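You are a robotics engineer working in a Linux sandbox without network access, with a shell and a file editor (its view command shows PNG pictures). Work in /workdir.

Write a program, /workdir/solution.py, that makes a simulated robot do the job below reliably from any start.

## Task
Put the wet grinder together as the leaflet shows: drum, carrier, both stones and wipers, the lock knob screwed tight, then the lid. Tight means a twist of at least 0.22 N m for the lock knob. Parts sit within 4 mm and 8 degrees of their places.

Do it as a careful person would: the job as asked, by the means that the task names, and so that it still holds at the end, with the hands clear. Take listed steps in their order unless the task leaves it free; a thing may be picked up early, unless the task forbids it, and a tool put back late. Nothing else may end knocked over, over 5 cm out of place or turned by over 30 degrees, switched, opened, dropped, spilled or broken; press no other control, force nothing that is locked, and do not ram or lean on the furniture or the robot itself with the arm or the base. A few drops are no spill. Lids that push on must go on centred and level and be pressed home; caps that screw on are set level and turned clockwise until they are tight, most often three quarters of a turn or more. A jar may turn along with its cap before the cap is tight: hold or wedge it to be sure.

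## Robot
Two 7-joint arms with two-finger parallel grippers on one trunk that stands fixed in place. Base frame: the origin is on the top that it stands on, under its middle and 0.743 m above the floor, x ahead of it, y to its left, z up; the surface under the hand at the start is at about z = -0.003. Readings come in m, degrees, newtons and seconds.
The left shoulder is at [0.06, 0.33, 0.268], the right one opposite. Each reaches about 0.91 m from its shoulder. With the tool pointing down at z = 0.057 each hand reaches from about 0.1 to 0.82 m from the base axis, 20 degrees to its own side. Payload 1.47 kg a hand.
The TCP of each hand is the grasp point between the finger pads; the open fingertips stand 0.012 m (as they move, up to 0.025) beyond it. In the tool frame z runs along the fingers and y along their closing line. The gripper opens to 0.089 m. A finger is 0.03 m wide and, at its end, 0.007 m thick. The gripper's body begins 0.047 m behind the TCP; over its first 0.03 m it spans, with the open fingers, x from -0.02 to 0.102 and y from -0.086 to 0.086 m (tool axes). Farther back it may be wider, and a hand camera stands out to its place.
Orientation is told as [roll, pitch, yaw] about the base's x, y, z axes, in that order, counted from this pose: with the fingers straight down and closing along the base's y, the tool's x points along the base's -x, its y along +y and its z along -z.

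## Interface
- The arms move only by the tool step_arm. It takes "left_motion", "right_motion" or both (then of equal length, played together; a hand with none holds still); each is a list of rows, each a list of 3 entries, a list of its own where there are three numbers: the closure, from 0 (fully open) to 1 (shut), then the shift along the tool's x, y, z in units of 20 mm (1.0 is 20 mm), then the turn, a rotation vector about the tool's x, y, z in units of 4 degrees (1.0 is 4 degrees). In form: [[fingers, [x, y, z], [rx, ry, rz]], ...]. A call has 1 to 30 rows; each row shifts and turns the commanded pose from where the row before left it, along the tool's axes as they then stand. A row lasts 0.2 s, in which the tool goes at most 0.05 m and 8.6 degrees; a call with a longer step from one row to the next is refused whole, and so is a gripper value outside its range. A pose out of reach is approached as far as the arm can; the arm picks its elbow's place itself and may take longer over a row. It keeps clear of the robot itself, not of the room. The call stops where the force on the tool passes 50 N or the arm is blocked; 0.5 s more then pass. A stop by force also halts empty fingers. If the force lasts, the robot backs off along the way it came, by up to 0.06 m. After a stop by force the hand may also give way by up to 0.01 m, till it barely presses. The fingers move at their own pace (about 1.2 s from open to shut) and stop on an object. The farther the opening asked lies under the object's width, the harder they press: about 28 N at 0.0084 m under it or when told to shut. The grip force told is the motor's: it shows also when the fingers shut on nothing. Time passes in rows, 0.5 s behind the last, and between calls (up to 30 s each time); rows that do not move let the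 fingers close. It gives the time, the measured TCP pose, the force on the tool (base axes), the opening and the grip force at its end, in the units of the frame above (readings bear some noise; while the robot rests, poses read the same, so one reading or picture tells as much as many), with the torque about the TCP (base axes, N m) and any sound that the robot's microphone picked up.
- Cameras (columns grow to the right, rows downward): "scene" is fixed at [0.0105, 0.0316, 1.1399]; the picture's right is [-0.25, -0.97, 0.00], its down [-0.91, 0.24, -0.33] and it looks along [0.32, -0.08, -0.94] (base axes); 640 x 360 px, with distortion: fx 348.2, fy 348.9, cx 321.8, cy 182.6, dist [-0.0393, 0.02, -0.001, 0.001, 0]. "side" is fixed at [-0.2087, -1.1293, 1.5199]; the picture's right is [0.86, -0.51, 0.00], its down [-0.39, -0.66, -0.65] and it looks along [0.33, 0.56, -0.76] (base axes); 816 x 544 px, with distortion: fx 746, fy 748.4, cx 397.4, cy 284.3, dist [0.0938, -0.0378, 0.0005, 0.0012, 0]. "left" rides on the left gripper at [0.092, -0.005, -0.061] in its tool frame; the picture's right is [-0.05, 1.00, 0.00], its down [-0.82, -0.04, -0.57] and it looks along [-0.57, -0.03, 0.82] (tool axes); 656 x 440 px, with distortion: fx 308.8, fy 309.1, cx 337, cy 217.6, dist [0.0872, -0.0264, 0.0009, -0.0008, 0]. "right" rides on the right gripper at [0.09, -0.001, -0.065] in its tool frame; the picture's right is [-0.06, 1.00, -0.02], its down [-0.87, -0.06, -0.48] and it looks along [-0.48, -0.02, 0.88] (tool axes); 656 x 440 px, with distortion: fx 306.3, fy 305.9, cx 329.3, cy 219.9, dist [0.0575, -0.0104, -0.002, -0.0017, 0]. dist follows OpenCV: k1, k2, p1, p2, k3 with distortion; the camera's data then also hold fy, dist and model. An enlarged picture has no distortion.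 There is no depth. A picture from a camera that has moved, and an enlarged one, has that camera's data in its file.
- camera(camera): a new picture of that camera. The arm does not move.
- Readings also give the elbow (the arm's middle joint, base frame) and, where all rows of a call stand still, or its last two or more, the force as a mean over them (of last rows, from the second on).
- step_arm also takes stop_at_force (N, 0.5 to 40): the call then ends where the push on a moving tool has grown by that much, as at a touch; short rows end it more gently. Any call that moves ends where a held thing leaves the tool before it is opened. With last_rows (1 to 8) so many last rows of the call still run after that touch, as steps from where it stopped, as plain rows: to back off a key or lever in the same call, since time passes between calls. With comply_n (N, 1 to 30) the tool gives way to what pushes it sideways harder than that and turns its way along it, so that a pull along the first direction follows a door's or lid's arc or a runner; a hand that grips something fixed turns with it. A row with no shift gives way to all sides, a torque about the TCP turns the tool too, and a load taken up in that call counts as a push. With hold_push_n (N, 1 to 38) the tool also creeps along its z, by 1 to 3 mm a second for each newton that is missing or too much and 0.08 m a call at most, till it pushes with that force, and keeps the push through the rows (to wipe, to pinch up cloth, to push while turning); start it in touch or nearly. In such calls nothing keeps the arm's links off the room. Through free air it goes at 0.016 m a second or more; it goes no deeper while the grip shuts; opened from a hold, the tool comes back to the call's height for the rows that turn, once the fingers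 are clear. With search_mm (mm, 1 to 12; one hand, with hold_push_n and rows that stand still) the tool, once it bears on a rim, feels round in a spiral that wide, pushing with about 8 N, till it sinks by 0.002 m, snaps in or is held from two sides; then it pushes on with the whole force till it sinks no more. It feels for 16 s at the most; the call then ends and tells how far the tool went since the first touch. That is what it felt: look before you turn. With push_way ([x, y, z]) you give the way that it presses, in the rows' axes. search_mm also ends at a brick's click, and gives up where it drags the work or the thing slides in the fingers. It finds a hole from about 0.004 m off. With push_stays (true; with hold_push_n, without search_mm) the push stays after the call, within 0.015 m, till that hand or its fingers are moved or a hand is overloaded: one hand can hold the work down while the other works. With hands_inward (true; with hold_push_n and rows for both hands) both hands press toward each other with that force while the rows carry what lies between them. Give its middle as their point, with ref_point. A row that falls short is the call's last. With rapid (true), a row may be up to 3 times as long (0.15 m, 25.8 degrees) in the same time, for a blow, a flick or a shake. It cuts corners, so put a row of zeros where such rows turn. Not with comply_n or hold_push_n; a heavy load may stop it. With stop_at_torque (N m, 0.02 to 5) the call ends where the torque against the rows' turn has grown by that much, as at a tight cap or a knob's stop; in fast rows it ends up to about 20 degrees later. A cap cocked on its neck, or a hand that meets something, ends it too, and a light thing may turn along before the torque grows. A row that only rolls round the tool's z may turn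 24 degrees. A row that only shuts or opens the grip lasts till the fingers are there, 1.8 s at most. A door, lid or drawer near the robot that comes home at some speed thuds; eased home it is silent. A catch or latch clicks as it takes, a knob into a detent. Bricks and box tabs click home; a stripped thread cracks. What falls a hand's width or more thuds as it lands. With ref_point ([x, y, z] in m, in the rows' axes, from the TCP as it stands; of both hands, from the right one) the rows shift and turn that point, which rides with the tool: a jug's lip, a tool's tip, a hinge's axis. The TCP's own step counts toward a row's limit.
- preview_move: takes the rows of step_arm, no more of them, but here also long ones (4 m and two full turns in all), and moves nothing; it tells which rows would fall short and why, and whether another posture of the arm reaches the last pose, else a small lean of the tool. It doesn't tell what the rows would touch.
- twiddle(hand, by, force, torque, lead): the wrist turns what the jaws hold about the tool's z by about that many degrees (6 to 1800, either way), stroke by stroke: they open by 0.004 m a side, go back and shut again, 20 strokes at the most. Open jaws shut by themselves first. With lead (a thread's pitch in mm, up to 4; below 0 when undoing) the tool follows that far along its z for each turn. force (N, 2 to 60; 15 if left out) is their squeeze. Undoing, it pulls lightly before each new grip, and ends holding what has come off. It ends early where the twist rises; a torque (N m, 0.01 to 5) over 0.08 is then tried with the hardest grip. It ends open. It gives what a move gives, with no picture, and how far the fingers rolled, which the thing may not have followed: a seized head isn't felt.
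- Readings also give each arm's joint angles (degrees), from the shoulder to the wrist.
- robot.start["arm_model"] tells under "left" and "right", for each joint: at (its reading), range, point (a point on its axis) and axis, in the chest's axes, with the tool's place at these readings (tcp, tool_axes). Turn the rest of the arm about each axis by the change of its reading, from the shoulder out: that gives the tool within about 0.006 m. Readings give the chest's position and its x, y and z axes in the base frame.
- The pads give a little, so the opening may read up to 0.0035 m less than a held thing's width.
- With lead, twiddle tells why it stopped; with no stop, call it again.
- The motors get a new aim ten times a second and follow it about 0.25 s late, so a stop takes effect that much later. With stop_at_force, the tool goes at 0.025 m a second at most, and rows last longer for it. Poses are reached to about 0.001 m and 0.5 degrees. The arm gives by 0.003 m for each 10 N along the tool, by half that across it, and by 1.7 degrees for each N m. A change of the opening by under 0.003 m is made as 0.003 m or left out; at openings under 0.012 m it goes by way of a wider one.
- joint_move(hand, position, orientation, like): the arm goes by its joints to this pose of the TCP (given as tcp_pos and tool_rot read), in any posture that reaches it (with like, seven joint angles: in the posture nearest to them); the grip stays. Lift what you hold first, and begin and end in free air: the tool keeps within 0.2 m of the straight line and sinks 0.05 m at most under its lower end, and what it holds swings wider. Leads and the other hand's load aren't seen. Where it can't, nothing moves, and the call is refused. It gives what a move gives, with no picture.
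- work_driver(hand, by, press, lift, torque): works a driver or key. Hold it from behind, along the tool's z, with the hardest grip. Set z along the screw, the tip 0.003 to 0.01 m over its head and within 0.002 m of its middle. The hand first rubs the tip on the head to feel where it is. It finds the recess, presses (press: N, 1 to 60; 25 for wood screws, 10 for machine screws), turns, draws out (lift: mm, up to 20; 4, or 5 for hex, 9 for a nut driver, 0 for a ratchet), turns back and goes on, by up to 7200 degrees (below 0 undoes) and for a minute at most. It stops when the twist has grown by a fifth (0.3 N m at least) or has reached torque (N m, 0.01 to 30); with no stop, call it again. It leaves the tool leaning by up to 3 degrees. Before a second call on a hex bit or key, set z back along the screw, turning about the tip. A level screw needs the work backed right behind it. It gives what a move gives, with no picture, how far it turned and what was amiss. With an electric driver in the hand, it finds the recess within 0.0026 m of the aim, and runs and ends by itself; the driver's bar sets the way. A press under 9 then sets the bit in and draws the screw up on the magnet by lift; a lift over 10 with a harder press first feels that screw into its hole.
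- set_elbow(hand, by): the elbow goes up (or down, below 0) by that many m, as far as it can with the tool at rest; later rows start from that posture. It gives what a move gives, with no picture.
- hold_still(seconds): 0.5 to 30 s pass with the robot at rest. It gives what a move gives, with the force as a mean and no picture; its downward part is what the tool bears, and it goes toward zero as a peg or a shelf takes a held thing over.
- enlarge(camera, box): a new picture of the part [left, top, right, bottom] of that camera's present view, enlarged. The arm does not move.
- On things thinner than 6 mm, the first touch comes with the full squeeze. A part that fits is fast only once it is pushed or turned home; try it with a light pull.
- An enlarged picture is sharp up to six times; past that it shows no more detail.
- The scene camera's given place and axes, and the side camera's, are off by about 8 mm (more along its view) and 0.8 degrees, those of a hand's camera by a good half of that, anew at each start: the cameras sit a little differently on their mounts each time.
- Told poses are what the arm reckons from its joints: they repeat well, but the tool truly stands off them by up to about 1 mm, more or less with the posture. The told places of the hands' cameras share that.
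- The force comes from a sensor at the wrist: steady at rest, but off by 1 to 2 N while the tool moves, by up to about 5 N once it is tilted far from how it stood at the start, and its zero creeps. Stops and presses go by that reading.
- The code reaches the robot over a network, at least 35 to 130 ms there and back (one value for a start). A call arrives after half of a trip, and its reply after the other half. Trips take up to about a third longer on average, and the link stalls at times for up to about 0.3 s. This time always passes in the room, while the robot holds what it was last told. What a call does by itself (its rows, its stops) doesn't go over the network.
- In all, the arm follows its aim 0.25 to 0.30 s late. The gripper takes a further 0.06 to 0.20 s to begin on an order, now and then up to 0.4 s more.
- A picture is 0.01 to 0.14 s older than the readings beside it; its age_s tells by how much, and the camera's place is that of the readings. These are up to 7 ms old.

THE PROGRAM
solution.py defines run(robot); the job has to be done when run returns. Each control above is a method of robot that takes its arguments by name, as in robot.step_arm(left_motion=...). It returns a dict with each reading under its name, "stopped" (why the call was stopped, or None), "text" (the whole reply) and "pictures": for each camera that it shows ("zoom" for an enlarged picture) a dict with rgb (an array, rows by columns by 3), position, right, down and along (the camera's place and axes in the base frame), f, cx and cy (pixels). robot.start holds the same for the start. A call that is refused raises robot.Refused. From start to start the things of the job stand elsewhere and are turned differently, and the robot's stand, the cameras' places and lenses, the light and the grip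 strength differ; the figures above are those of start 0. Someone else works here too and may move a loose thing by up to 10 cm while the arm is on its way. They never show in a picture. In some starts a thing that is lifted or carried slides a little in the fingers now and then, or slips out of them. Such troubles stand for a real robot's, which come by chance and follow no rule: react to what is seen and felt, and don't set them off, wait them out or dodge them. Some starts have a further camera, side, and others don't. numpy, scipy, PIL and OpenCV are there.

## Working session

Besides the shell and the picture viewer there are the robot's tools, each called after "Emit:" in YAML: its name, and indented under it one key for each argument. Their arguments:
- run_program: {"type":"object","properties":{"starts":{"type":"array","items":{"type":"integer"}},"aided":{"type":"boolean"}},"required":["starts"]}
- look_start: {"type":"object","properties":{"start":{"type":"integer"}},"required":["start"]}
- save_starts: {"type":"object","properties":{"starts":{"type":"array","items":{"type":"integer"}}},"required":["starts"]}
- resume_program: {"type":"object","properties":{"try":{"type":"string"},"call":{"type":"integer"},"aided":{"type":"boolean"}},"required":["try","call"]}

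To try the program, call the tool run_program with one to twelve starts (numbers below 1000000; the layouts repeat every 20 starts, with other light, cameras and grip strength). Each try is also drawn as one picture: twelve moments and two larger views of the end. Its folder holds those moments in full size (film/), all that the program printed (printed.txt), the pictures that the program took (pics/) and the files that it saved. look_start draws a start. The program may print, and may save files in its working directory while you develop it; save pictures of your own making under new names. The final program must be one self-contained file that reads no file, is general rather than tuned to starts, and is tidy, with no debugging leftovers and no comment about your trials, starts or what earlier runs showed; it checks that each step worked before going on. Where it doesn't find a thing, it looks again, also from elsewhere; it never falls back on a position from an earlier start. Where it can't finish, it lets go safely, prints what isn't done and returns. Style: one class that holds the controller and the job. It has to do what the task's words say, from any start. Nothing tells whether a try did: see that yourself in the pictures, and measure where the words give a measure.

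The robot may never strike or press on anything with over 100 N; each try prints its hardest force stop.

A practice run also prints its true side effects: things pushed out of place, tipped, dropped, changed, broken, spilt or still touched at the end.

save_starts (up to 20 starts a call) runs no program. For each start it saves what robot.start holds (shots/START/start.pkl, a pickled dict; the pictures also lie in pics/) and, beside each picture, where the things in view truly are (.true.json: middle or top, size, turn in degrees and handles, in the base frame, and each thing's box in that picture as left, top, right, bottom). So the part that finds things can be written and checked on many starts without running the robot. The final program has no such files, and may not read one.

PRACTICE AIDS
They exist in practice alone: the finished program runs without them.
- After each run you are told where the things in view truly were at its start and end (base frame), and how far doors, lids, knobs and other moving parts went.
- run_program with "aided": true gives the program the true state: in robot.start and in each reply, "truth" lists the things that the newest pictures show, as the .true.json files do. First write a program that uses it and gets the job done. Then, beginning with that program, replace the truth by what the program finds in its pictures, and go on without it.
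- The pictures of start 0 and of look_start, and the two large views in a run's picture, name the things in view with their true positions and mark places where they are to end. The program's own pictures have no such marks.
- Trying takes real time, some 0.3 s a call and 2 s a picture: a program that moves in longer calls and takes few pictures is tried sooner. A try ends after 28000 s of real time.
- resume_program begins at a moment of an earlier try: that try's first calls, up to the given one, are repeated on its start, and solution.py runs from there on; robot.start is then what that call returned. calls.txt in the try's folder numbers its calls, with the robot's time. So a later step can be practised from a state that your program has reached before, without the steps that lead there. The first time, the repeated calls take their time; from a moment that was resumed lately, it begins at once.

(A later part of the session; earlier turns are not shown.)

```bash
cd /workdir; cat dev/core.py dev/shapes.py
```

```text
"""Assembles a table-top wet grinder: drum, carrier, stones, wipers, lock knob and lid.

Every part is found in the hand cameras by fitting the edges of its shape to the picture.
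Shapes are given in mm at nominal size; the size of the actual set is measured on the base.
"""
from functools import cache
from itertools import combinations_with_replacement, islice, product
from types import SimpleNamespace as Bag

import cv2
import numpy as np
from scipy.spatial import ConvexHull
from scipy.spatial.transform import Rotation

# ---------------------------------------------------------------- poses

DOWN = np.diag([-1.0, 1.0, -1.0])
UP = np.array([0.0, 0.0, 1.0])


def rot(degrees):
    return Rotation.from_rotvec(degrees, degrees=True).as_matrix()


def rotvec(R):
    return Rotation.from_matrix(R[:3, :3]).as_rotvec(degrees=True)


def pose(R=np.eye(3), p=(0, 0, 0)):
    T = np.eye(4)
    T[:3, :3], T[:3, 3] = R, p
    return T


def shift(x=0.0, y=0.0, z=0.0):
    return pose(p=(x, y, z))


def turn(x=0.0, y=0.0, z=0.0):
    return pose(rot([x, y, z]))


def nudge(step):
    """The pose for a shift in mm and a turn in degrees."""
    return pose(rot(step[3:6]), np.asarray(step[:3]) / 1000)


def sized(scale):
    return np.diag([scale, scale, scale, 1.0])


def inv(T):
    return np.linalg.inv(T)


def apply(T, points):
    return np.asarray(points) @ T[:3, :3].T + T[:3, 3]


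def norm(v):
    return np.linalg.norm(v, axis=-1)


def heading(v):
    return np.degrees(np.arctan2(v[1], v[0]))


def angle(a, b):
    return np.degrees(np.arctan2(norm(np.cross(a, b)), a @ b))


def wrap(degrees, period=360.0):
    return (degrees + period / 2) % period - period / 2


def align(a, b):
    """The smallest rotation that takes direction a to direction b."""
    axis = np.cross(a, b)
    return rot(axis / max(norm(axis), 1e-12) * angle(a, b))


def between(A, B, share):
    D = inv(A) @ B
    return A @ pose(rot(rotvec(D) * share), D[:3, 3] * share)


def facing(yaw, lean=(0, 0, 0)):
    """The tool pointing down, turned by yaw and then leaned by a rotation vector."""
    return rot(lean) @ rot([0, 0, yaw]) @ DOWN


def lattice(*axes):
    return np.stack(np.meshgrid(*axes, indexing="ij"), -1).reshape(-1, len(axes))


# ---------------------------------------------------------------- shapes

def box(x0, x1, y0, y1, z0, z1):
    return np.array([[x, y, z] for x in (x0, x1) for y in (y0, y1) for z in (z0, z1)], float)


def lathe(profile, sides=48):
    a = np.arange(sides) * 2 * np.pi / sides
    return np.vstack([np.c_[r * np.cos(a), r * np.sin(a), np.full(sides, z)] for r, z in profile])


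def slab(half_x, half_y, radii, levels, steps=4):
    """A rectangle with round corners at each (inset, z) of levels."""
    a = (np.arange(4)[:, None] + np.linspace(0, 1, steps + 1)).ravel() * np.pi / 2
    radius = np.repeat(np.broadcast_to(radii, 4), steps + 1)[:, None]
    middles = np.repeat([[1, 1], [-1, 1], [-1, -1], [1, -1]], steps + 1, 0) * ([half_x, half_y] - radius)
    return np.vstack([np.c_[middles + (radius - inset) * np.c_[np.cos(a), np.sin(a)], np.full(len(a), z)]
                      for inset, z in levels])


def extrude(outline_yz, x0, x1):
    return np.array([[x, y, z] for x in (x0, x1) for y, z in outline_yz], float)


def paired(solids):
    """The solids and their copies half a turn about z."""
    return [*solids, *(solid * [-1, -1, 1] for solid in solids)]


def make_model(solids, loops=(), bulk=(), step=2.0):
    """Edge samples and faces of convex solids.

    Loops are closed lines on faces that look up. Bulk takes room and hides things, but is not fitted.
    """
    parts = [*solids, *bulk]
    corners = np.vstack([*parts, *loops])
    planes, edges, first = [], [], 0
    for k, solid in enumerate(parts):
        hull = ConvexHull(solid)
        faces = hull.equations
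        planes.append(np.unique(np.round(faces, 5), axis=0))
        for f, (triangle, neighbours) in enumerate(zip(hull.simplices + first, hull.neighbors)):
            for c, g in enumerate(neighbours):
                if g > f and faces[f, :3] @ faces[g, :3] < 0.9999:
                    edges.append((triangle[c - 1], triangle[c - 2], k, *faces[f, :3], *faces[g, :3]))
        first += len(solid)
    for loop in loops:
        edges += [(first + c, first + (c + 1) % len(loop), -1, *UP, *UP) for c in range(len(loop))]
        first += len(loop)
    edges = np.array(edges)
    i, j, owner = edges[:, :3].astype(int).T
    length = norm(corners[j] - corners[i])
    count = np.maximum(1, np.round(length / np.where(owner < len(solids), step, 4))).astype(int)
    e = np.repeat(np.arange(len(edges)), count)
    t = np.concatenate([(np.arange(n) + 0.5) / n for n in count])[:, None]
    points = corners[i[e]] * (1 - t) + corners[j[e]] * t
    shown = owner[e] < len(solids)
    for k, faces in enumerate(planes):
        shown &= ((points @ faces[:, :3].T + faces[:, 3]).max(1) > 0.05) | (owner[e] == k) | (owner[e] < 0)
    e = e[shown]
    return Bag(points=points[shown] / 1000, along=(corners[j[e]] - corners[i[e]]) / length[e, None],
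               n1=edges[e, 3:6], n2=edges[e, 6:9], drawn=owner[e] < 0,
               weight=np.minimum(1, length[e] / count[e] / step), cloud=points / 1000, corners=corners / 1000,
               solids=[s / 1000 for s in parts], planes=[faces * [1, 1, 1, 0.001] for faces in planes],
               bounds=np.array([[s.min(0), s.max(0)] for s in parts]) / 1000)


def clearance(model, points, limit=0.02):
    """About how near the points come to the model, up to a limit; below zero inside."""
    points = points[((points > model.bounds.min((0, 1)) - limit) & (points < model.bounds.max((0, 1)) + limit)).all(1)]
    for faces, (low, high) in zip(model.planes, model.bounds if len(points) else ()):
        near = points[((points > low - limit) & (points < high + limit)).all(1)]
        if len(near):
            limit = min(limit, (near @ faces[:, :3].T + faces[:, 3]).max(1).min())
        if limit < 0:
            break
    return limit


def hidden(model, eye, points):
    """Which sight lines from the eye to the points pass through the model."""
    ray = points - eye
    end = 1 - 0.0004 / norm(ray)
    hit = np.zeros(len(points), bool)
    for faces in model.planes:
        rate = ray @ faces[:, :3].T
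        t = -(faces[:, :3] @ eye + faces[:, 3] + 0.00005) / np.where(np.abs(rate) < 1e-12, 1e-12, rate)
        enter, leave = np.where(rate < 0, t, 0).max(1), np.where(rate >= 0, t, 1e9).min(1)
        hit |= (0 < enter) & (enter < leave) & (enter < end)
    return hit


# ---------------------------------------------------------------- pictures

def camera_pose(picture):
    U, _, Vt = np.linalg.svd(np.c_[picture["right"], picture["down"], picture["along"]])
    return pose(U @ Vt, picture["position"])


def make_view(picture):
    return Bag(rgb=picture["rgb"], told=camera_pose(picture), f=picture["f"],
               centre=np.array([picture["cx"], picture["cy"]]) - 0.5, screens=[],
               image=cv2.GaussianBlur(np.sqrt(picture["rgb"].astype(np.float32) / 255), (0, 0), 0.8))


def project(view, points):
    """Pixels of points that are given in the camera's frame."""
    return points[..., :2] / np.maximum(points[..., 2:], 1e-3) * view.f + view.centre


def inside(view, pixels, margin=3):
    return ((pixels > margin) & (pixels < np.array(view.rgb.shape[1::-1]) - 1 - margin)).all(-1)


def sample(image, pixels):
    pixels = pixels.astype(np.float32)
    return cv2.remap(image, pixels[..., 0], pixels[..., 1], cv2.INTER_LINEAR, borderMode=cv2.BORDER_REPLICATE)


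def shrunk(view, factor):
    """A view at a lower resolution."""
    rgb = cv2.resize(view.rgb, None, fx=factor, fy=factor, interpolation=cv2.INTER_AREA)
    return Bag(**{**vars(view), "rgb": rgb, "f": view.f * factor, "centre": (view.centre + 0.5) * factor - 0.5})


def blur(image, sigma):
    return cv2.GaussianBlur(image, (0, 0), sigma)


def tint_map(rgb, weights):
    """A weighted sum of red less green, green less blue, brightness and speckle."""
    red, green, blue = np.log(rgb.astype(np.float32) + 4).transpose(2, 0, 1)
    speckle = np.sqrt(np.abs(cv2.cornerMinEigenVal(green, 3)))
    return np.dstack([red - green, green - blue, green, speckle]) @ np.float32(weights)


def silhouette(view, solids, M, size):
    """The pixels that convex solids (M: solids to camera) cover in a picture of a size."""
    mask = np.zeros(size, np.uint8)
    for solid in solids:
        points = apply(M, solid)
        if points[:, 2].min() > 0.01:
            cv2.fillConvexPoly(mask, cv2.convexHull(np.int32(project(view, points) * 8)), 255, cv2.LINE_AA, 3)
    return mask.astype(np.float32) / 255


def outline(view, model, M):
    """The edge samples of a model (M: model to camera) that a view shows, their pixels and pixel normals."""
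    eye = inv(M)[:3, 3]
    front1, front2 = (((eye - model.points) * n).sum(1) > 0 for n in (model.n1, model.n2))
    k = np.flatnonzero((front1 != front2) | (front1 & model.drawn))
    k = k[inside(view, project(view, apply(M, model.points[k])))]
    k = k[~hidden(model, eye, model.points[k])]
    for screen, to_screen in view.screens:
        k = k[~hidden(screen, to_screen[:3, 3], apply(to_screen @ M, model.points[k]))]
    pixels = project(view, apply(M, model.points[k]))
    tangent = project(view, apply(M, model.points[k] + model.along[k] * 1e-4)) - pixels
    return k, pixels, tangent[:, ::-1] * [1, -1] / np.maximum(norm(tangent), 1e-9)[:, None]


def edge_offsets(image, pixels, normals, reach, margin):
    """How far along each normal the likeliest edge lies, and how strong it is.

    An edge counts only as far as it stands out from the calmer of its margins, so speckle does not.
    """
    count = int(np.ceil(reach))
    steps = np.arange(-count, count + 1)
    line = pixels[:, None] + np.arange(-count - margin - 3, count + margin + 4)[:, None] * normals[:, None]
    profile = sum(sample(image, line + a * normals[:, None, ::-1] * [1, -1]) for a in range(-2, 3)) / 5
    slope = norm(profile[:, 2:] - profile[:, :-2]) / 2
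    k = np.arange(len(steps)) + margin + 2
    before, here, after = slope[:, k - 1], slope[:, k], slope[:, k + 1]
    total = np.pad(slope.cumsum(1), ((0, 0), (1, 0)))
    unrest = np.minimum(total[:, k - 2] - total[:, k - 2 - margin], total[:, k + 3 + margin] - total[:, k + 3]) / margin
    strength = np.maximum(0, here - 2.5 * np.maximum(0, unrest - 0.003))
    strength *= (here >= before) & (here > after) & (here > 0.004)
    best = np.arange(len(pixels)), (np.sqrt(strength) * np.exp(-1.1 * (steps / reach) ** 2)).argmax(1)
    bend = np.minimum(before[best] - 2 * here[best] + after[best], -1e-9)
    return steps[best[1]] + np.clip(0.5 * (before[best] - after[best]) / bend, -1, 1), strength[best]


def narrowing(widest, narrowest):
    """Reaches for the rounds of a fit."""
    return [*np.geomspace(widest, narrowest, 2 + int(3.2 * np.log(widest / narrowest))), narrowest]


def fit(sights, place, spread, reaches):
    """Fits models to the edges in views.

    sights lists (view, model); place(x) gives each one's model-to-camera matrix; spread is how far each
    entry of x is expected to stray from zero; reaches tells, round by round, how many mm away edges are
    sought. Returns x and, for each sight, how much outline it shows and how much of that lies on an edge.
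    """
    x, prior = np.zeros(len(spread)), np.diag(1 / np.asarray(spread, float) ** 2)
    for reach in reaches:
        shown, agreed = np.zeros((2, len(sights)))
        Ms = np.array(place(x))
        dMs = np.array([np.array(place(x + 1e-3 * e)) - Ms for e in np.eye(len(x))]) * 1e3
        rows = [np.zeros((0, len(x) + 2))]
        for n, ((view, model), M) in enumerate(zip(sights, Ms)):
            k, pixels, normals = outline(view, model, M)
            if len(k) < 5:
                continue
            points = np.c_[model.points[k], np.ones(len(k))]
            seen = points @ M[:3].T
            per_mm = view.f / seen[:, 2].mean() / 1000
            window = max(1.5, reach * per_mm)
            offset, strength = edge_offsets(view.image, pixels, normals, window, 3 + int(4 * per_mm))
            lever = np.c_[normals, -(normals * seen[:, :2]).sum(1) / seen[:, 2]] * view.f / seen[:, 2:]
            jacobian = np.einsum("ka,jab,kb->kj", lever, dMs[:, n, :3], points, optimize=True)
            weight = 0.2 * np.minimum(1, strength / 0.02) * model.weight[k]
            rows.append(np.c_[jacobian * 3 / window, offset * 3 / window, weight])
            shown[n] = model.weight[k].sum()
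            agreed[n] = model.weight[k] @ ((strength > 0.006) & (np.abs(offset) < 0.7 * window))
        rows = np.vstack(rows)
        A, b, step = rows[:, :-2], rows[:, -2], np.zeros(len(x))
        for harshness in (0.3, 0.3, 1, 1, 1):
            weighted = A.T * rows[:, -1] / (1 + harshness * (b - A @ step) ** 2)
            step = np.linalg.solve(weighted @ A + prior, weighted @ b - prior @ x)
        x = x + step
    return x, shown, agreed


# ---------------------------------------------------------------- the parts and the robot

OPEN = 88.8  # the gripper's full opening


def base_model():
    flats = np.vstack([box(-x, x, -y, y, 153.5, 165.5) for x, y in ((3.95, 3.65), (5.35, 1.46))])
    panel = slab(68.16, 36.69, [32.7, 17.7, 17.7, 32.7], [(0, 106.6), (0, 108.65), (1.8, 110.45)]) + [0, 153.6, 0]
    return make_model(
        [lathe([(62.8, 64.3), (62.8, 71.3)], 32), lathe([(5.57, 71.3), (5.57, 153.5)], 16), flats,
         lathe([(3.68, 165.5), (3.68, 176.65), (2.33, 178)], 16), panel],
        bulk=[slab(99, 156, 50, [(0, 0), (0, 63)], 2) + [0, 57, 0],
              slab(80, 49, 25, [(0, 63), (0, 98), (8, 105)], 2) + [0, 153.6, 0]], step=1.5)


def drum_model():
    wall = lathe([(87, 0), (87, 106), (88, 0), (89, 106)], 24).reshape(4, 24, 3)
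    return make_model(
        [lathe([(11.05, 10.6), (11.05, 78.2)], 24)],
        [lathe([(89.23, 106.3)], 64), lathe([(86.28, 106.3)], 64), lathe([(85.47, 10.6)], 64),
         lathe([(6.44, 78.2)], 24)],
        [lathe([(86, 0), (86, 10.5)], 24), *(wall[:, [k - 1, k]].reshape(-1, 3) for k in range(24))])


def carrier_model():
    half = [box(-19.92, 19.92, 25.97, 29.43, 0, 79.53), box(-72.8, 72.8, 25.97, 29.43, 0, 7.5),
            box(-6.4, 6.4, 29.43, 42.1, 53, 66.4), box(-7.36, 7.36, 42.1, 74.42, 52.4, 67.06)]
    for x0, x1 in ((15.74, 20.28), (68.52, 73)):
        prong = extrude([(4.54, 0), (26.5, 0), (26.5, 13.7), (14.7, 35.5), (10.35, 35.5), (4.54, 26.4)], x0, x1)
        half += [prong, prong * [1, -1, 1], box(x0, x1, -4.54, 4.54, 0, 13.15)]
    hole = box(-6.04, 6.04, -4.19, 4.19, 79.53, 79.53)[[0, 2, 6, 4]]
    slot = box(-4.64, 4.64, 43.53, 73.19, 67.06, 67.06)[[0, 2, 6, 4]]
    return make_model([box(-11.97, 11.97, -25.97, 25.97, 67.5, 79.53), *paired(half)], [hole, *paired([slot])])


def stone_model():
    roller = lathe([(22.26, -20.88), (23.08, -20.06), (23.08, 20.06), (22.26, 20.88)], 32)
    axle = lathe([(3.61, -30.35), (3.61, 30.35)], 16)
    return make_model([roller[:, [2, 0, 1]], axle[:, [2, 0, 1]]], step=1.5)


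def wiper_model():
    head = slab(6.44, 16.64, 1.62, [(1.62, -17.2), (0, -15.6), (0, -1.62), (1.62, 0)], 2)
    return make_model([head, box(-1.81, 1.81, -12, 12, -83, -16)], step=1.5)


def knob_model():
    lobes = np.radians(np.arange(6) * 60)[:, None]
    rim = (11.74 * np.exp(1j * lobes) + 5.8 * np.exp(1j * (lobes + np.radians([-30, -15, 0, 15, 30])))).ravel()
    body = [np.c_[rim.real, rim.imag, np.full(len(rim), z)] for z in (6.86, 20.05)]
    return make_model([np.vstack([*body, lathe([(14.55, 21.93)], 24)])], bulk=[lathe([(9, 0), (9, 6.8)], 8)], step=1.0)


def lid_model():
    return make_model([lathe([(90.64, 8.5), (90.64, 9)], 64), lathe([(11.04, 26.2), (8.34, 30.1)], 24),
                       lathe([(8.34, 30.1), (11.35, 43.3), (10.73, 44.7)], 24)],
                      bulk=[lathe([(82, 0), (82, 8.4)], 24)], step=1.5)


def holder_model():
    return make_model([box(-124.8, 124.8, -38.7, 38.7, 0, 10)],
                      bulk=[box(x - 8, x + 8, -20, 20, 10, 37) for x in (-55, -103.6)], step=4.0)


def fingertip(gap):
    """How far the fingertips stand beyond the TCP at an opening, both in mm."""
    return np.sqrt(55 ** 2 - (gap / 2 - 9) ** 2) - 29.7


@cache
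def hand_model(gap):
    """The gripper with its camera in the tool's frame, at an opening in mm."""
    y, tip = gap / 2, fingertip(gap)

    def plate(half, y0, y1, end, corner):
        return slab(half, 20, corner, [(0, y + y0), (0, y + y1)], 3)[:, [0, 2, 1]] + [0, 0, tip + end - 20]

    def link(outline_yz):
        swing = rot([-np.degrees(np.arcsin((y - 9) / 55)), 0, 0])
        return extrude(outline_yz, -1, 1) @ swing.T

    side = [plate(14.64, 0, 1.95, -1.28, 2.7), plate(15.9, 1.95, 6.9, 0, 3.8), plate(7.7, 6.9, 14, -10.3, 2)]
    links = [box(-16, 16, y - 0.1, y + 7, tip - 42, tip - 34),
             extrude(np.add([(7, -30), (14, -30), (33, -58), (27, -68), (4, -50)], [y, tip]), -8, 8),
             link([(-6, -5), (20, 5), (29, 44), (22, 55), (-6, 60)]) * [7, 1, 1] + [0, 35, -90.9],
             link([(-6, -5), (6, -5), (6, 61), (-6, 61)]) * [16, 1, 1] + [0, 20, -75.9]]
    body = [np.vstack([box(-24, 24, -30, 30, -60, -47), box(-30, 30, -50, 50, -100, -80), lathe([(40, -150)], 8)]),
            box(-57, -30, -18, 18, -121, -83), box(76, 113, -24, 24, -102, -60), box(30, 100, -16, 16, -150, -100),
            lathe([(48, -150), (85, -210), (85, -300)], 8)]
    return make_model(paired(side), bulk=[*paired(links), *body], step=1.0)


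def stand_model():
    """The camera pole and the feet of the arms, in the base frame."""
    foot = [lathe([(66, 0), (66, 20), (58, 200)], 12), box(-75, 75, -75, 75, 0, 6)]
    return make_model([], bulk=[lathe([(55, 0), (55, 90)], 12), box(-120, 66, -30, 30, 80, 120),
                                box(-150, 24, -24, 24, 120, 600),
                                *(solid + [60, y, 0] for solid in foot for y in (-330, 330))])
```

```bash
cd /workdir; sed -n 1,340p dev/body.py
```

```text
# ---------------------------------------------------------------- what is known of the parts

SIDES = {"left": 1, "right": -1}
ORDER = ("drum", "carrier", "stone", "stone", "wiper", "wiper", "knob", "lid")
STAND = stand_model()
MODELS = {"base": base_model(), "drum": drum_model(), "carrier": carrier_model(), "stone": stone_model(),
          "wiper": wiper_model(), "knob": knob_model(), "lid": lid_model(), "holder": holder_model()}

# The turn about z, in degrees, after which a part looks the same; 0 where it is round.
PERIODS = {"base": 360, "drum": 0, "carrier": 180, "stone": 180, "wiper": 180, "knob": 60, "lid": 0}

# How a part stands out: its tint, the solids that show it, their middle and radius, and what looks alike.
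LOOKS = {
    "base": Bag(tint=(1, -1, -0.7, 0), patch=MODELS["base"].solids[:5:4], middle=(0, 153.6, 109), radius=45, alike=()),
    "drum": Bag(tint=(-1, -1, -1, 0), patch=[lathe([(89, 106)]) / 1000], middle=(0, 0, 106), radius=80,
                alike=("stand", "base", "lid", "carrier")),
    "lid": Bag(tint=(1, -1, 0, 0), patch=MODELS["lid"].solids[1:3], middle=(0, 0, 37), radius=12,
               alike=("base", "knob")),
    "carrier": Bag(tint=(-1, -1, -1, 0), patch=MODELS["carrier"].solids, middle=(0, 0, 45), radius=50,
                   alike=("stand", "base", "drum", "lid", "stone", "holder")),
    "knob": Bag(tint=(1, -1, 0, 0), patch=MODELS["knob"].solids, middle=(0, 0, 13), radius=16,
                alike=("base", "lid")),
    "stone": Bag(tint=(-1, -1, 0, 6), patch=MODELS["stone"].solids, middle=(0, 0, 0), radius=24,
                 alike=("stand", "base", "drum", "carrier")),
    "wiper": Bag(tint=(1, 0.3, 0.5, 0), patch=MODELS["wiper"].solids, middle=(0, 0, -25), radius=16,
                 alike=("base", "lid", "knob")),
}

# Where a part ends: what carries it, its places on that, how far above them it first meets something, how high
# the hand may plan to let it slide home, below which height it has surely gone in, and how far off it may sit.
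PLACES = {
    "drum": Bag(host="base", seats=[(0, 0, 71.3)], entry=107, slack=0, taken=3.5, play=4),
    "carrier": Bag(host="base", seats=[(0, 0, 85.9)], entry=92, slack=0, taken=3.5, play=4),
    "stone": Bag(host="carrier", seats=[(44.4, 0, 19.3), (-44.4, 0, 19.3)], entry=96, slack=18, taken=20, play=4),
    "wiper": Bag(host="carrier", seats=[(0, 58.3, 84.3), (0, -58.3, 84.3)], entry=90, slack=42, taken=60, play=7),
    "knob": Bag(host="base", seats=[(0, 0, 165.5)], entry=30, slack=0, taken=11.3, play=3.5),
    "lid": Bag(host="drum", seats=[(0, 0, 100.7)], entry=9, slack=0, taken=3, play=4),
}

# How far a fitted part that carries others may have shifted (mm) and turned (degrees) about its bearing.
WOBBLE = {"base": [1.5, 1.5, 0.1, 0.01, 0.01, 0.01], "drum": [1, 1, 0.3, 0.1, 0.1, 0.1],
          "carrier": [0.6, 0.6, 0.3, 2, 1, 2.5]}

# Where a part is held: the point, the tool's yaws, the width, how far the fingertips pass the point, and a cost.
GRIPS = {
    "drum": [((0, 0, 70), range(0, 360, 30), 22.1, 14, 0)],
    "carrier": [((0, 0, 73.5), (90, 270), 24, 7.5, 0), ((0, 58, 60), (90, 270), 14.7, 10, 8),
                ((0, -58, 60), (90, 270), 14.7, 10, 8), ((0, 0, 22), (0, 180), 58.9, 10, 8)],
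    "stone": [((0, 0, 0), (0, 180), 46.2, 4.5, 0), ((0, 0, 0), (90, 270), 60.7, 12, 8)],
    "wiper": [((0, 0, -8), (0, 180), 33.3, 7, 3), ((0, 0, -8), (90, 270), 12.9, 7, 0),
              ((0, 0, -40), (0, 180), 24, 7, 10), ((0, 0, -72), (0, 180), 24, 7, 10)],
    "knob": [((0, 0, 14.5), range(0, 360, 60), 30, 7, 0), ((0, 0, 14.5), range(30, 360, 60), 35, 7, 8)],
    "lid": [((0, 0, 41), range(0, 360, 30), 22.7, 9, 0)],
}
AWKWARD = 8  # a grip that costs this much serves only to set a part down anew
STEEPEST = 56  # how far the tool may lean, in degrees
PITCH, TORQUE = 1.25, 0.33  # the lock knob's thread in mm, and the twist that it is given in N m
PATIENCE = 12  # tries for one part

# Spots on the table (x, y to the hand's side, yaw, slant) that each hand looks at, round by round.
VANTAGES = ([(0.36, 0.36, 90, 8), (0.36, 0.12, 130, 8)],
            [(0.2, 0.52, 20, 8), (0.5, 0.3, -90, 8), (0.24, 0.06, -20, 8)],
            [(0.3, 0.4, -130, 8), (0.42, 0.04, 60, 8)],
            [(0.15, 0.85, 0, 20), (0.48, 0.75, 0, 20), (0.64, 0.42, 0, 20), (0.58, 0.08, 0, 20), (0.1, 0, 0, 8)])


def orientations(kind, tumbled):
    """The ways a part may be turned: standing, or lying anyhow."""
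    spins = [rot([0, 0, spin]) for spin in range(0, PERIODS[kind] or 1, 15 if tumbled else 5)]
    if not tumbled:
        return spins
    z, around = np.linspace(-0.995, 0.995, 200), np.arange(200) * np.pi * (3 - np.sqrt(5))
    ups = np.c_[np.sqrt(1 - z ** 2) * np.cos(around), np.sqrt(1 - z ** 2) * np.sin(around), z]
    return [align(UP, up) @ spin for up in ups for spin in spins]


def astray(kind, A, B):
    """The angle between two poses of a part, its symmetry allowed for."""
    D = inv(A) @ B
    if kind == "stone":
        return np.degrees(np.arccos(min(1, abs(D[0, 0]))))
    twist = wrap(heading(D[:3, 0]), PERIODS[kind]) if PERIODS[kind] else 0
    return max(angle(D[:3, 2], UP), abs(twist))


def tilt(kind, T):
    """How far a part is from standing, in degrees."""
    return abs(90 - angle(T[:3, 0], UP)) if kind == "stone" else angle(T[:3, 2], UP)


def cheapest(options):
    """The options that are possible, in the order of their cost."""
    return sorted((option for option in options if option.cost < np.inf), key=lambda option: option.cost)


# ---------------------------------------------------------------- the job

class Grinder:
    """Drives both arms and puts the grinder together.

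    Each known thing has a kind and a pose; while a hand holds it, the pose is in that tool's frame.
    A step that fails raises RuntimeError; the job then goes on from what is still known.
    """

    def __init__(self, robot):
        self.robot = robot
        self.now = dict(robot.start)
        self.shoulder, self.mount, self.lens = {}, {}, {}
        for hand in SIDES:
            point = robot.start["arm_model"][hand]["point"][1]
            self.shoulder[hand] = np.add(robot.start["chest position"], point)
            self.lens[hand] = make_view(robot.start["pictures"][hand])
            self.mount[hand] = inv(self.tool(hand)) @ self.lens[hand].told
        self.error = {hand: np.eye(4) for hand in SIDES}
        self.closure = {hand: 0.0 for hand in SIDES}
        self.asked = {hand: self.tool(hand) for hand in SIDES}
        self.scale, self.table = 1.08, -0.005
        self.things, self.traces, self.unseen, self.spots = [], [], [], []
        self.random = np.random.default_rng(0)
        self.tries = 0

    # ------------------------------------------------------------ readings

    def call(self, control, **arguments):
        reply = getattr(self.robot, control)(**arguments)
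        self.now.update(reply)
        return reply

    def tool(self, hand):
        turned = Rotation.from_euler("xyz", self.now[hand + "_tool_rot"], degrees=True).as_matrix()
        return pose(turned @ DOWN, self.now[hand + "_tcp_pos"])

    def aim(self, hand):
        """The pose from which the next rows count; the tool follows it in steps of 1 mm and half a degree."""
        D = inv(self.tool(hand)) @ self.asked[hand]
        return self.tool(hand) @ nudge([*np.clip(D[:3, 3] * 1000, -0.55, 0.55), *np.clip(rotvec(D), -0.28, 0.28)])

    def gap(self, hand):
        return self.now[hand + "_finger_gap"] * 1000

    def camera(self, hand):
        return self.tool(hand) @ self.mount[hand] @ self.error[hand]

    def mm(self, *lengths):
        """Metres on the actual set for nominal mm."""
        return np.squeeze(lengths) * self.scale / 1000

    def where(self, thing):
        return self.tool(thing.hand) @ thing.pose if thing.hand else thing.pose

    def corners(self, thing, T=None):
        return apply((self.where(thing) if T is None else T) @ sized(self.scale), MODELS[thing.kind].corners)

    def load(self, hand):
        return next((thing for thing in self.things if thing.hand == hand), None)

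    def known(self, kind):
        return [thing for thing in self.things if thing.kind == kind]

    def fitted(self, kind):
        return [thing for thing in self.known(kind) if thing.seat is not None]

    def loose(self):
        return [thing for thing in self.things if thing.kind in ORDER and thing.seat is None]

    def clutter(self, but):
        """Points all over the things that stand on the table."""
        return np.vstack([apply(thing.pose @ sized(self.scale), MODELS[thing.kind].cloud[::5])
                          for thing in self.things if not thing.hand and thing is not but])

    def forget(self, thing):
        """Drops a thing from what is known, leaving a trace of where it last stood."""
        self.things = [other for other in self.things if other is not thing]
        self.traces.append((thing.kind, apply(thing.home, self.mm(*LOOKS[thing.kind].middle))))

    def lost(self, thing, why):
        """Forgets where a thing is; gives the error to raise."""
        self.forget(thing)
        return RuntimeError(f"the {thing.kind} {why}")

    # ------------------------------------------------------------ motion

    def polar(self, hand, T):
        """A tool pose as radius, azimuth, height, yaw and leans, all as seen from the arm's foot."""
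        out = T[:3, 3] - self.shoulder[hand]
        lean = align(UP, -T[:3, 2])
        yaw = heading((lean.T @ T[:3, :3] @ DOWN)[:, 0])
        leans = rot([0, 0, -heading(out)]) @ rotvec(lean)
        return np.array([norm(out[:2]), heading(out), T[2, 3], (yaw - heading(out)) % 360, *leans[:2]])

    def from_polar(self, hand, c):
        around = rot([0, 0, c[1]])
        place = self.shoulder[hand] * [1, 1, 0] + around @ [c[0], 0, c[2]]
        return pose(facing(c[1] + c[3], around @ [*c[4:], 0]), place)

    def polar_now(self, hand):
        """The present pose, its yaw counted the way the wrist is wound."""
        c = self.polar(hand, self.tool(hand))
        wound = 180 + SIDES[hand] * self.now[hand + "_joint angles"][6]
        c[3] = wound + wrap(c[3] - wound)
        return c

    def rows(self, hand, path):
        """The rows for a path. The arm takes shifts in tenths of a mm, so what is left over is carried on."""
        here, rows = self.aim(hand), []
        for T in path:
            D = inv(here) @ T
            D[:3, 3] = np.round(D[:3, 3], 4)
            here = here @ D
            rows.append([self.closure[hand], list(D[:3, 3] / 0.02), list(rotvec(D) / 4)])
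        return rows

    def play(self, hand, path, **options):
        """Runs the tool along a path of poses; tells why it was stopped, if it was."""
        rows = self.rows(hand, path)
        for first in range(0, len(rows), 30):
            stopped = self.call("step_arm", **{hand + "_motion": rows[first:first + 30]}, **options)["stopped"]
            if stopped:
                self.asked[hand] = self.tool(hand)
                return stopped
        self.asked[hand] = path[-1]
        return None

    def stay(self, hand, rows, **options):
        return self.play(hand, [self.aim(hand)] * rows, **options)

    def move(self, hand, T, pace=0.02, **options):
        """A straight move at pace m a row."""
        start = self.aim(hand)
        D = inv(start) @ T
        count = int(max(norm(D[:3, 3]) / pace, norm(rotvec(D)) / 6)) + 1
        return self.play(hand, [between(start, T, k / count) for k in range(1, count + 1)] + [T] * 2, **options)

    def settle(self, hand, T):
        """Moves through free air till the tool reads as asked."""
        for tolerance in (0.0003, 0.0003, 0.0015):
            if self.move(hand, T):
                break
            if norm((self.aim(hand) - T)[:3, 3]) < tolerance:
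                return
        raise RuntimeError(f"the {hand} hand does not get there")

    def grip(self, hand, gap):
        """Sets the opening in mm; 0 holds."""
        self.closure[hand] = float(np.clip(1 - gap / OPEN, 0, 1))
        self.stay(hand, 1)

    def cruise(self, T, thing=None, held=None):
        """The TCP height from which the hand and its load pass over everything."""
        points = hand_model(46).corners
        if thing:
            points = np.vstack([points, self.corners(thing, thing.pose if held is None else held)])
        tops = [self.corners(other)[:, 2].max() for other in self.things if not other.hand]
        return max([self.table + self.mm(178), *tops]) + 0.025 - (points @ T[2, :3]).min()

    def route(self, hand, a, T, thing=None, held=None):
        """The corners of the way from a to pose T, in polar form: up, round the arm's foot and down."""
        b = self.polar(hand, T)
        height = max(self.cruise(self.from_polar(hand, c), thing, held) for c in np.linspace(a, b, 5))
        return [a, np.r_[a[:2], max(a[2], height), a[3:]], np.r_[b[:2], max(b[2], height), b[3:]], b]

    def travel(self, hand, T):
        """Goes to a pose over the top of everything, with the other arm out of the way."""
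        self.make_room(hand)
        if not self.sweep(hand, T):
            self.unwind(hand)
            if not self.sweep(hand, T):
                raise RuntimeError(f"the {hand} hand does not reach")

    def unwind(self, hand):
        """Rises to where the arm moves freely and takes its plainest posture, away from the ends of its joints."""
        radius, azimuth, _, yaw, *leans = self.polar_now(hand)
        height = self.cruise(self.tool(hand), self.load(hand)) + 0.07
        self.sweep(hand, self.from_polar(hand, [np.clip(radius, 0.3, 0.5), azimuth, height, yaw, *leans]))
        self.call("joint_move", hand=hand, position=self.now[hand + "_tcp_pos"], orientation=self.now[hand + "_tool_rot"],
                  like=[-SIDES[hand] * azimuth, 0, 0, 90, 0, 90, SIDES[hand] * (yaw - 180)])
        self.asked[hand] = self.tool(hand)

    def sweep(self, hand, T):
        """Follows the route to a pose; tells whether the tool got there."""
        corners, path = self.route(hand, self.polar_now(hand), T, self.load(hand)), []
        for a, b in zip(corners, corners[1:]):
            marks = [self.from_polar(hand, c) for c in np.linspace(a, b, 11)]
            steps = [inv(A) @ B for A, B in zip(marks, marks[1:])]
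            count = np.ceil(14 * max(max(norm(D[:3, 3]) / 0.04, norm(rotvec(D)) / 7.5) for D in steps) - 1e-3)
            eased = 0.5 - 0.5 * np.cos(np.linspace(0, np.pi, int(count) + 1)[1:])
            path += [self.from_polar(hand, a + (b - a) * share) for share in eased]
        stopped = self.play(hand, path + [T] * 3)
        if stopped:
            raise RuntimeError(stopped)
        return norm(self.tool(hand)[:3, 3] - T[:3, 3]) < 0.015

    def park(self, hand):
        T = self.from_polar(hand, [0.26, 50 * SIDES[hand], 0.4, 180 - 60 * SIDES[hand], 0, 0])
        if norm(self.tool(hand)[:3, 3] - T[:3, 3]) > 0.02:
            self.sweep(hand, T)

    def make_room(self, hand):
        self.park("left" if hand == "right" else "right")

    # ------------------------------------------------------------ reach and room

    def wrist(self, hand, T):
        """Where the forearm ends at a tool pose, from the shoulder."""
        out = T[:3, 3] - 0.247 * T[:3, 2] - self.shoulder[hand]
        across = out * [1, 1, 0] - T[:3, 2] * (out[:2] @ T[:2, 2])
        return out - 0.076 * across / norm(across)

    def strain(self, hand, T):
        """How awkward a pose is for an arm; infinite where it is surely out of reach."""
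        wrist = norm(self.wrist(hand, T))
        _, azimuth, _, yaw, sideways, _ = self.polar(hand, T)
        if not 0.115 < wrist < 0.65 or abs(yaw - 180) > 168 or abs(azimuth) > 125:
            return np.inf
        return (max(0, 0.17 - wrist) * 40 + max(0, wrist - 0.45) * 5 + max(0, wrist - 0.6) * 60
                + ((yaw - 180) / 170) ** 4 + abs(sideways) / 60)

    def reaches(self, hand, stops, thing=None, held=None):
        """Whether the arm can go from stop to stop, high enough for a load."""
        self.make_room(hand)
        here, path = self.polar_now(hand), []
        for T in stops:
            _, a, b, here = self.route(hand, here, T, thing, held)
            path += [self.from_polar(hand, c) for c in np.linspace(a, b, 5)] + [T]
        try:
            reply = self.robot.preview_move(**{hand + "_motion": self.rows(hand, path)})
        except self.robot.Refused:
            return False
        return "every row is in reach" in reply["text"]

    def apart(self, model, M, but=None, limit=0.01):
        """How near a model comes to the table and what stands on it, up to a limit; below zero inside."""
        least = min(limit, apply(M, model.corners)[:, 2].min() - self.table)
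        others = [(MODELS[thing.kind], thing.pose @ sized(self.scale))
                  for thing in self.things if not thing.hand and thing is not but]
        for other, N in [(STAND, shift(z=self.table)), *others]:
            least = clearance(model, apply(inv(M) @ N, other.cloud), least)
            least = clearance(other, apply(inv(N) @ M, model.cloud), least)
```

```bash
cd /workdir; sed -n 340,660p dev/body.py
```

```text
            least = clearance(other, apply(inv(N) @ M, model.cloud), least)
            if least < 0:
                break
        return least

    def room(self, hand, T, gap, but=None):
        """How near the hand comes to anything.

        It has no room where the forearm is near a thing, or where it leans out over the leaflet behind the base.
        """
        wrist = self.wrist(hand, T)
        elbow = wrist / 2 + UP * np.sqrt(max(0, 0.325 ** 2 - wrist @ wrist / 4))
        forearm = self.shoulder[hand] + np.linspace(wrist, elbow, 4)[:3, None]
        tip, heel = apply(inv(self.known("base")[0].pose) @ T, [[0, 0, 0], [0, 0, -0.29]])[:, 1]
        if heel > max(tip, 0.1) + 0.13 or (norm(self.clutter(but) - forearm).min(1) < (0.11, 0.085, 0.08)).any():
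            return 0.0
        return self.apart(hand_model(round(gap)), T, but)

    # ------------------------------------------------------------ seeing

    def viewpoint(self, hand, target, yaw, slant, distance):
        """The tool pose that shows a target from a distance, slant degrees off the vertical."""
        mount = self.mount[hand]
        ray = mount[:3, :3] @ rot([5, 0, 0]) @ UP
        pitch = rot([0, np.degrees(np.arctan2(-ray[0], ray[2])) - slant, 0])
        at = np.array(target, float)
        for _ in range(8):
            R = rot([0, 0, heading(at - self.shoulder[hand]) + yaw]) @ pitch @ DOWN
            T = pose(R, target - R @ (mount[:3, 3] + ray * distance))
            at = (at + T[:3, 3]) / 2
        return T

    def visit(self, hand, T):
        """Goes to a pose if it is in reach."""
        if self.strain(hand, T) == np.inf or not self.reaches(hand, [T]):
            return False
        self.travel(hand, T)
        if self.closure[hand]:
            self.grip(hand, OPEN)
        return True

    def look(self, hand, points=None):
        """A picture from a hand, enlarged round some points if they are given."""
        size = np.array(self.lens[hand].rgb.shape[1::-1])
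        middle = half = size / 2
        if points is not None:
            pixels = np.clip(project(self.lens[hand], apply(inv(self.camera(hand)), points)), 0, size)
            half = half * np.clip((np.ptp(pixels, axis=0) * 1.08 / size).max() + 0.04, 1 / 6, 1)
            middle = np.clip((pixels.min(0) + pixels.max(0)) / 2, half, size - half)
        frame = [int(v) for v in (*(middle - half), *(middle + half))]
        view = make_view(self.call("enlarge", camera=hand, box=frame)["pictures"]["zoom"])
        view.hand, view.gap, view.tool = hand, self.gap(hand), view.told @ inv(self.mount[hand])
        return view

    def eye(self, view):
        return view.told @ self.error[view.hand]

    def screen(self, view, thing):
        """Notes in a view what may hide the thing; the lid is clear."""
        eye = self.eye(view)
        view.screens = [(hand_model(round(view.gap)), inv(view.tool) @ eye)]
        view.screens += [(MODELS[other.kind], inv(self.where(other) @ sized(self.scale)) @ eye)
                         for other in self.things if other is not thing and other.kind != "lid"]

    def refine(self, thing, views, T, spread, reach, frame=None):
        """Fits a thing to views from pose T on; gives the pose and the share of its outline that agrees.

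        spread is how far it may have shifted (mm) and turned (degrees), in a frame or else about its origin.
        """
        for view in views:
            self.screen(view, thing)
        frame = shift(*T[:3, 3]) if frame is None else frame
        cameras, rest = [inv(self.eye(view)) @ frame for view in views], inv(frame) @ T @ sized(self.scale)

        def place(x):
            slips = [shift(*x[6 + 2 * k:8 + 2 * k] / 1000) for k in range(len(views))]
            return [slip @ camera @ nudge(x) @ rest for slip, camera in zip(slips, cameras)]

        slack = [0.3 if len(views) > 1 else 0.01] * 2 * len(views)
        sights = [(view, MODELS[thing.kind]) for view in views]
        x, shown, agreed = fit(sights, place, [*spread, *slack], narrowing(reach, 0.7))
        return frame @ nudge(x) @ inv(frame) @ T, agreed.sum() / max(shown.sum(), 30 * len(views))

    def calibrate(self, base):
        """Measures the cameras' mounting, the set's size and the table's height on the fingers and the base."""
        fingers, views = [], []
        start = base.pose @ sized(self.scale)
        for hand, side in SIDES.items():
            for yaw, slant, distance in ((130, 48, 0.26), (80, 10, 0.4), (10, 14, 0.27), (-70, 35, 0.4),
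                                         (-120, 48, 0.27)):
                if self.visit(hand, self.viewpoint(hand, apply(start, [0, 0, 0.12]), 180 - side * yaw, slant, distance)):
                    shown = MODELS["base"].solids[:5 if distance > 0.3 else 4]
                    views.append(self.look(hand, apply(start, np.vstack(shown))))
                    self.screen(views[-1], base)
                    for k in (1, -1) if distance > 0.3 else ():
                        fingers.append(self.look(hand, apply(self.tool(hand), box(-20, 20, 38 * k, 60 * k, -22, 20) / 1000)))
        if len(views) < 4:
            return False
        best = self.solve_calibration(start, views, fingers)
        for yaw in (0, -6, 6, -12, 12, 0):
            other = self.solve_calibration(best.base @ turn(z=yaw), views, fingers)
            best = max(best, other, key=lambda result: result.share)
        if best.share > 0.84:
            self.error, self.scale, self.table = best.errors, norm(best.base[:3, 0]), best.base[2, 3]
            base.pose = best.base @ sized(1 / self.scale)
        return best.share > 0.84

    def solve_calibration(self, start, views, fingers):
        """Fits the cameras' errors and the base's pose and size to views of the base and the fingers."""
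        def unpack(x):
            errors = {"left": nudge(x[:6]), "right": nudge(x[6:12])}
            return errors, start @ nudge([*x[12:15], 0, 0, x[15]]) @ sized(1 + x[16] / 100)

        def place(x):
            errors, T = unpack(x)
            cameras = {hand: inv(self.mount[hand] @ errors[hand]) for hand in SIDES}
            return ([cameras[view.hand] @ inv(view.tool @ nudge(x[17 + 6 * k:])) @ T for k, view in enumerate(views)]
                    + [cameras[view.hand] for view in fingers])

        sights = [(view, MODELS["base"]) for view in views] + [(view, hand_model(OPEN)) for view in fingers]
        spread = [4, 4, 6, 0.4, 0.4, 0.4] * 2 + [10, 10, 6, 4, 5] + [0.25, 0.25, 0.25, 0.03, 0.03, 0.03] * len(views)
        x, shown, agreed = fit(sights, place, spread, narrowing(20, 0.5))
        note("calibrated", x[:17], agreed / (shown + 1))
        errors, T = unpack(x)
        return Bag(errors=errors, base=T, share=(agreed / (shown + 1))[:len(views)].mean())

    # ------------------------------------------------------------ finding

    def tinted(self, view, kind, distance, masked):
        """A coarse copy of a view with the tint of a kind, blank where the robot and masked kinds are."""
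        view = shrunk(view, min(1, distance / view.f / 0.0015))
        tint, camera = tint_map(view.rgb, LOOKS[kind].tint), inv(self.eye(view))
        others = [(hand_model(round(view.gap)), view.tool)] + [(STAND, shift(z=self.table))] * ("stand" in masked)
        others += [(MODELS[thing.kind], self.where(thing) @ sized(self.scale))
                   for thing in self.things if thing.kind in masked]
        cover = sum(silhouette(view, model.solids, camera @ M, tint.shape) for model, M in others)
        view.free = cv2.dilate(cover, np.ones((3, 3))) == 0
        view.tint = np.where(view.free, tint, np.median(tint[view.free] if view.free.any() else tint))
        return view

    def pixels(self, view, points):
        """For each point its pixel's number in a view, and whether that shows it."""
        pixels = project(view, apply(inv(self.eye(view)), points))
        shown = inside(view, pixels)
        column, row = np.where(shown[:, None], np.round(pixels), 0).astype(int).T
        return row * view.rgb.shape[1] + column, shown & view.free[row, column]

    def blobs(self, kind, views, masked, reach):
        """The places within a reach where views agree on a blob of the kind's tint, the clearest first."""
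        look = LOOKS[kind]
        radius, step = self.mm(look.radius), max(0.005, self.mm(look.radius) / 6)
        rest = self.table + self.mm(look.middle[2]) - MODELS[kind].corners[:, 2].min() * self.scale
        points = lattice(np.arange(-0.1, 0.85, step), np.arange(-1.1, 1.1, step), np.arange(0.005, 0.24, 0.012))
        away = np.min([norm(points[:, :2] - at[:2]) for at in self.shoulder.values()], 0)
        points = points[away < np.where(points[:, 2] < 0.04, reach, 0.72)]
        total, count = 0, 0.7
        for view in views:
            distance = view.told[2, 3] - rest
            view = self.tinted(view, kind, distance, masked)
            size = radius * view.f / distance
            index, shown = self.pixels(view, points)
            tint = np.maximum(view.tint, np.median(view.tint))
            total += (blur(tint, 0.5 * size) - blur(tint, 1.3 * size)).ravel()[index] * shown
            count += shown
        score = total / count * np.interp(np.abs(points[:, 2] - rest), (0.01, 0.04), (1, 0.75))
        while True:
            best = points[score.argmax()]
            note("blob", kind, best * 1000, score.max())
            yield best
            score[norm((points - best) * [1, 1, 0.4]) < 2 * radius] = -np.inf

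    def match(self, kind, views, seed, turns, masked):
        """Distinct poses near a seed at which the kind's silhouette stands out from its rim, the best first."""
        look = LOOKS[kind]
        points = seed + lattice(*[np.arange(-15, 16) * 0.003] * 3)
        body = shift(*-self.mm(*look.middle))
        span = norm(np.vstack(look.patch) * self.scale + body[:3, 3]).max()
        lenses = []
        for view in views:
            camera = inv(self.eye(view))
            centre = apply(camera, seed)
            view = self.tinted(view, kind, norm(centre), masked)
            if inside(view, project(view, centre)):
                half = int(1.25 * span * view.f / centre[2]) + 6
                canvas = Bag(f=view.f, centre=view.centre - project(view, centre) + half)
                lenses.append((blur(view.tint, 0.8), camera, canvas, (2 * half + 1,) * 2, *self.pixels(view, points)))
        found = []
        for R in turns:
            T, score = pose(R, seed) @ body, np.zeros(len(points))
            for tint, camera, canvas, size, index, shown in lenses:
                mask = silhouette(canvas, look.patch, camera @ T @ sized(self.scale), size)
                rim = cv2.dilate(mask, np.ones((9, 9))) - mask
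                kernel = (mask / (mask.sum() + 1) - rim / (rim.sum() + 1)) * mask.sum() ** 0.25
                score += cv2.filter2D(tint, -1, kernel - kernel.mean()).ravel()[index] * shown
            foot = points[:, 2] - seed[2] + apply(T @ sized(self.scale), MODELS[kind].corners)[:, 2].min() - self.table
            score[(foot < -0.006) | (foot > (0.006 if kind == "base" else 0.25))] = -np.inf
            found.append(Bag(score=score.max(), pose=pose(R, points[score.argmax()]) @ body))
        distinct = []
        for guess in sorted(found, key=lambda guess: -guess.score)[:300]:
            if all(astray(kind, guess.pose, other.pose) > 25 for other in distinct) and len(distinct) < 8:
                distinct.append(guess)
        return distinct

    def inspect(self, point, radius):
        """Enlarged pictures of a spot from two sides."""
        around = point + lattice(*[(-0.012, 0.012)] * 2, (0, 0.02))
        others = [(MODELS[thing.kind], inv(thing.pose @ sized(self.scale)))
                  for thing in self.things if not thing.hand and thing.kind not in ("lid", "holder")]
        options, views, rays = [], [], []
        for hand, yaw, slant in product(SIDES, range(30, 360, 30), (25, 12)):
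            T = self.viewpoint(hand, point, yaw, slant, 0.42)
            eye = (T @ self.mount[hand])[:3, 3]
            ends = np.vstack([around, around + 0.2 * (around - eye)])
            crossed = np.any([hidden(model, apply(M, eye), apply(M, ends)) for model, M in others], 0)
            cost = self.strain(hand, T) + 5 * crossed.mean() + 4 * norm(point - self.shoulder[hand])
            if cost < np.inf and not self.load(hand):
                options.append(Bag(cost=cost + self.random.uniform(0, 0.3), hand=hand, tool=T, ray=eye - point))
        for _ in range(min(10, len(options))):
            costs = [option.cost - sum(angle(option.ray, ray) for ray in rays) / 20 for option in options]
            option = options.pop(int(np.argmin(costs)))
            if self.visit(option.hand, option.tool):
                views.append(self.look(option.hand, point + lattice(*[(-radius, radius)] * 2, (0,))))
                rays.append(option.ray)
                if len(views) == 2:
                    return views
        return []

    def identify(self, thing, views, seed, masked):
        """The pose of a thing that views show near a seed, or None."""
        kind, found = thing.kind, []
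        for tumbled in (False, True):
            for guess in self.match(kind, views, seed, orientations(kind, tumbled), masked)[:8 if tumbled else 3]:
                T, share = self.refine(thing, views, guess.pose, [5, 5, 5, *[8 if tumbled else 2] * 2, 8], 8)
                threaded = any(norm((T - goal)[:2, 3]) < 0.008 and T[2, 3] - goal[2, 3] < self.mm(PLACES[kind].entry)
                               for goal in self.seats(kind).values())
                gap = 0 if threaded else self.apart(MODELS[kind], T @ sized(self.scale))
                floats = gap > 0.006 and self.corners(thing, T)[:, 2].min() > self.table + self.mm(40)
                share *= not floats and gap > (-0.006 if tumbled else -0.003)
                found.append(Bag(pose=T, share=share, score=share - 15 * abs(gap)))
                note("guess", kind, tumbled, guess.score, share, gap, T[:3, 3] * 1000, tilt(kind, T))
            best = max(found, key=lambda guess: guess.score)
            if best.share > (0.6 if tumbled else 0.68):
                show(self, views, thing, best.pose, "found", best.share)
                return self.levelled(thing, best.pose)
        show(self, views, thing, best.pose, "rejected", best.share)
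        return None

    def levelled(self, thing, T):
        """A measured pose, set level and on the table where it nearly is."""
        if thing.kind == "stone":
            T = T @ turn(x=-heading([T[2, 2], T[2, 1]]))
        if tilt(thing.kind, T) < 3:
            T = pose(align(T[:3, 2], UP) @ T[:3, :3], T[:3, 3])
        gap = self.corners(thing, T)[:, 2].min() - self.table
        return shift(z=-gap) @ T if gap < 0.002 else T

    def find(self, kind, seeds, masked, views=()):
        """Looks closer at likely places of a part till one holds it."""
        thing = Bag(kind=kind, pose=None, hand=None, seat=0 if kind == "base" else None)
        for seed in seeds:
            if kind == "base":
                thing.pose = self.match(kind, views, seed, orientations(kind, False), masked)[0].pose
                thing.pose = thing.pose if self.calibrate(thing) else None
            else:
                span = norm(MODELS[kind].corners * self.scale - self.mm(*LOOKS[kind].middle)).max()
                close = self.inspect(seed, min(span + 0.03, 0.11))
                thing.pose = self.identify(thing, close, seed, masked) if close else None
            if thing.pose is not None:
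                if kind not in ("base", "knob"):
                    thing.seat = next((seat for seat, goal in self.seats(kind).items() if self.sits(thing, goal)), None)
                thing.home = thing.pose
                self.things.append(thing)
                return

    def missing(self):
        return [kind for kind in LOOKS for _ in range(max(1, ORDER.count(kind)) - len(self.known(kind)))]

    def survey(self):
        """Finds the parts that are missing: where they last stood, where they belong, then from more and more places.

        A part that does not turn up is looked for again when its turn comes.
        """
        def wanted():
            return [kind for kind in self.missing() if kind not in self.unseen or kind in ("base", *self.to_do()[:1])]

        while self.traces:
            kind, seed = self.traces.pop()
            self.find(kind, [seed], (kind,))
        for kind in set(wanted()) & set(self.to_do()[:1]):
            self.find(kind, [apply(goal, self.mm(*LOOKS[kind].middle)) for goal in self.seats(kind).values()], (kind,))
        for attempt, vantages in enumerate(VANTAGES):
            if not wanted():
                break
            views = []
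            for (hand, side), (x, y, yaw, slant) in product(SIDES.items(), vantages):
                T = self.viewpoint(hand, (x, side * y, self.table), 180 - side * yaw, slant, 0.56)
                if not self.load(hand) and self.visit(hand, T):
                    views.append(self.look(hand))
            for kind in wanted():
                masked = (kind,) if attempt == 1 else (kind, *LOOKS[kind].alike)
                seeds = islice(self.blobs(kind, views, masked, 0.88 if attempt > 1 else 0.72), 4 + attempt)
                if kind == "base" or self.known("base"):
                    self.find(kind, seeds, masked, views)
            if not self.spots and not {"stone", "wiper"} & set(self.missing()):
                self.map_table(views)
        self.unseen = self.missing()

    def map_table(self, views):
        """Notes spots that are surely on the table, and the holder under the stones and wipers."""
        places = [thing.pose[:3, 3] for thing in self.things]
        self.spots = [np.r_[(a + b)[:2] / 2, self.table] for a, b in combinations_with_replacement(places, 2)]
        stones, wipers = (np.mean([thing.pose[:3, 3] for thing in self.known(kind)], 0) for kind in ("stone", "wiper"))
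        T = pose(rot([0, 0, heading(stones - wipers)]), [*(0.6 * stones + 0.4 * wipers)[:2], self.table])
        holder = Bag(kind="holder", pose=T, hand=None, seat=None)
        views = [view for view in views if inside(view, project(view, apply(inv(self.eye(view)), T[:3, 3])), 40)]
        if views:
            holder.pose, share = self.refine(holder, views, T, [6, 6, 0.3, 0.1, 0.1, 4], 12)
            show(self, views, holder, holder.pose, "found", share)
            if share > 0.5:
                self.things.append(holder)
```

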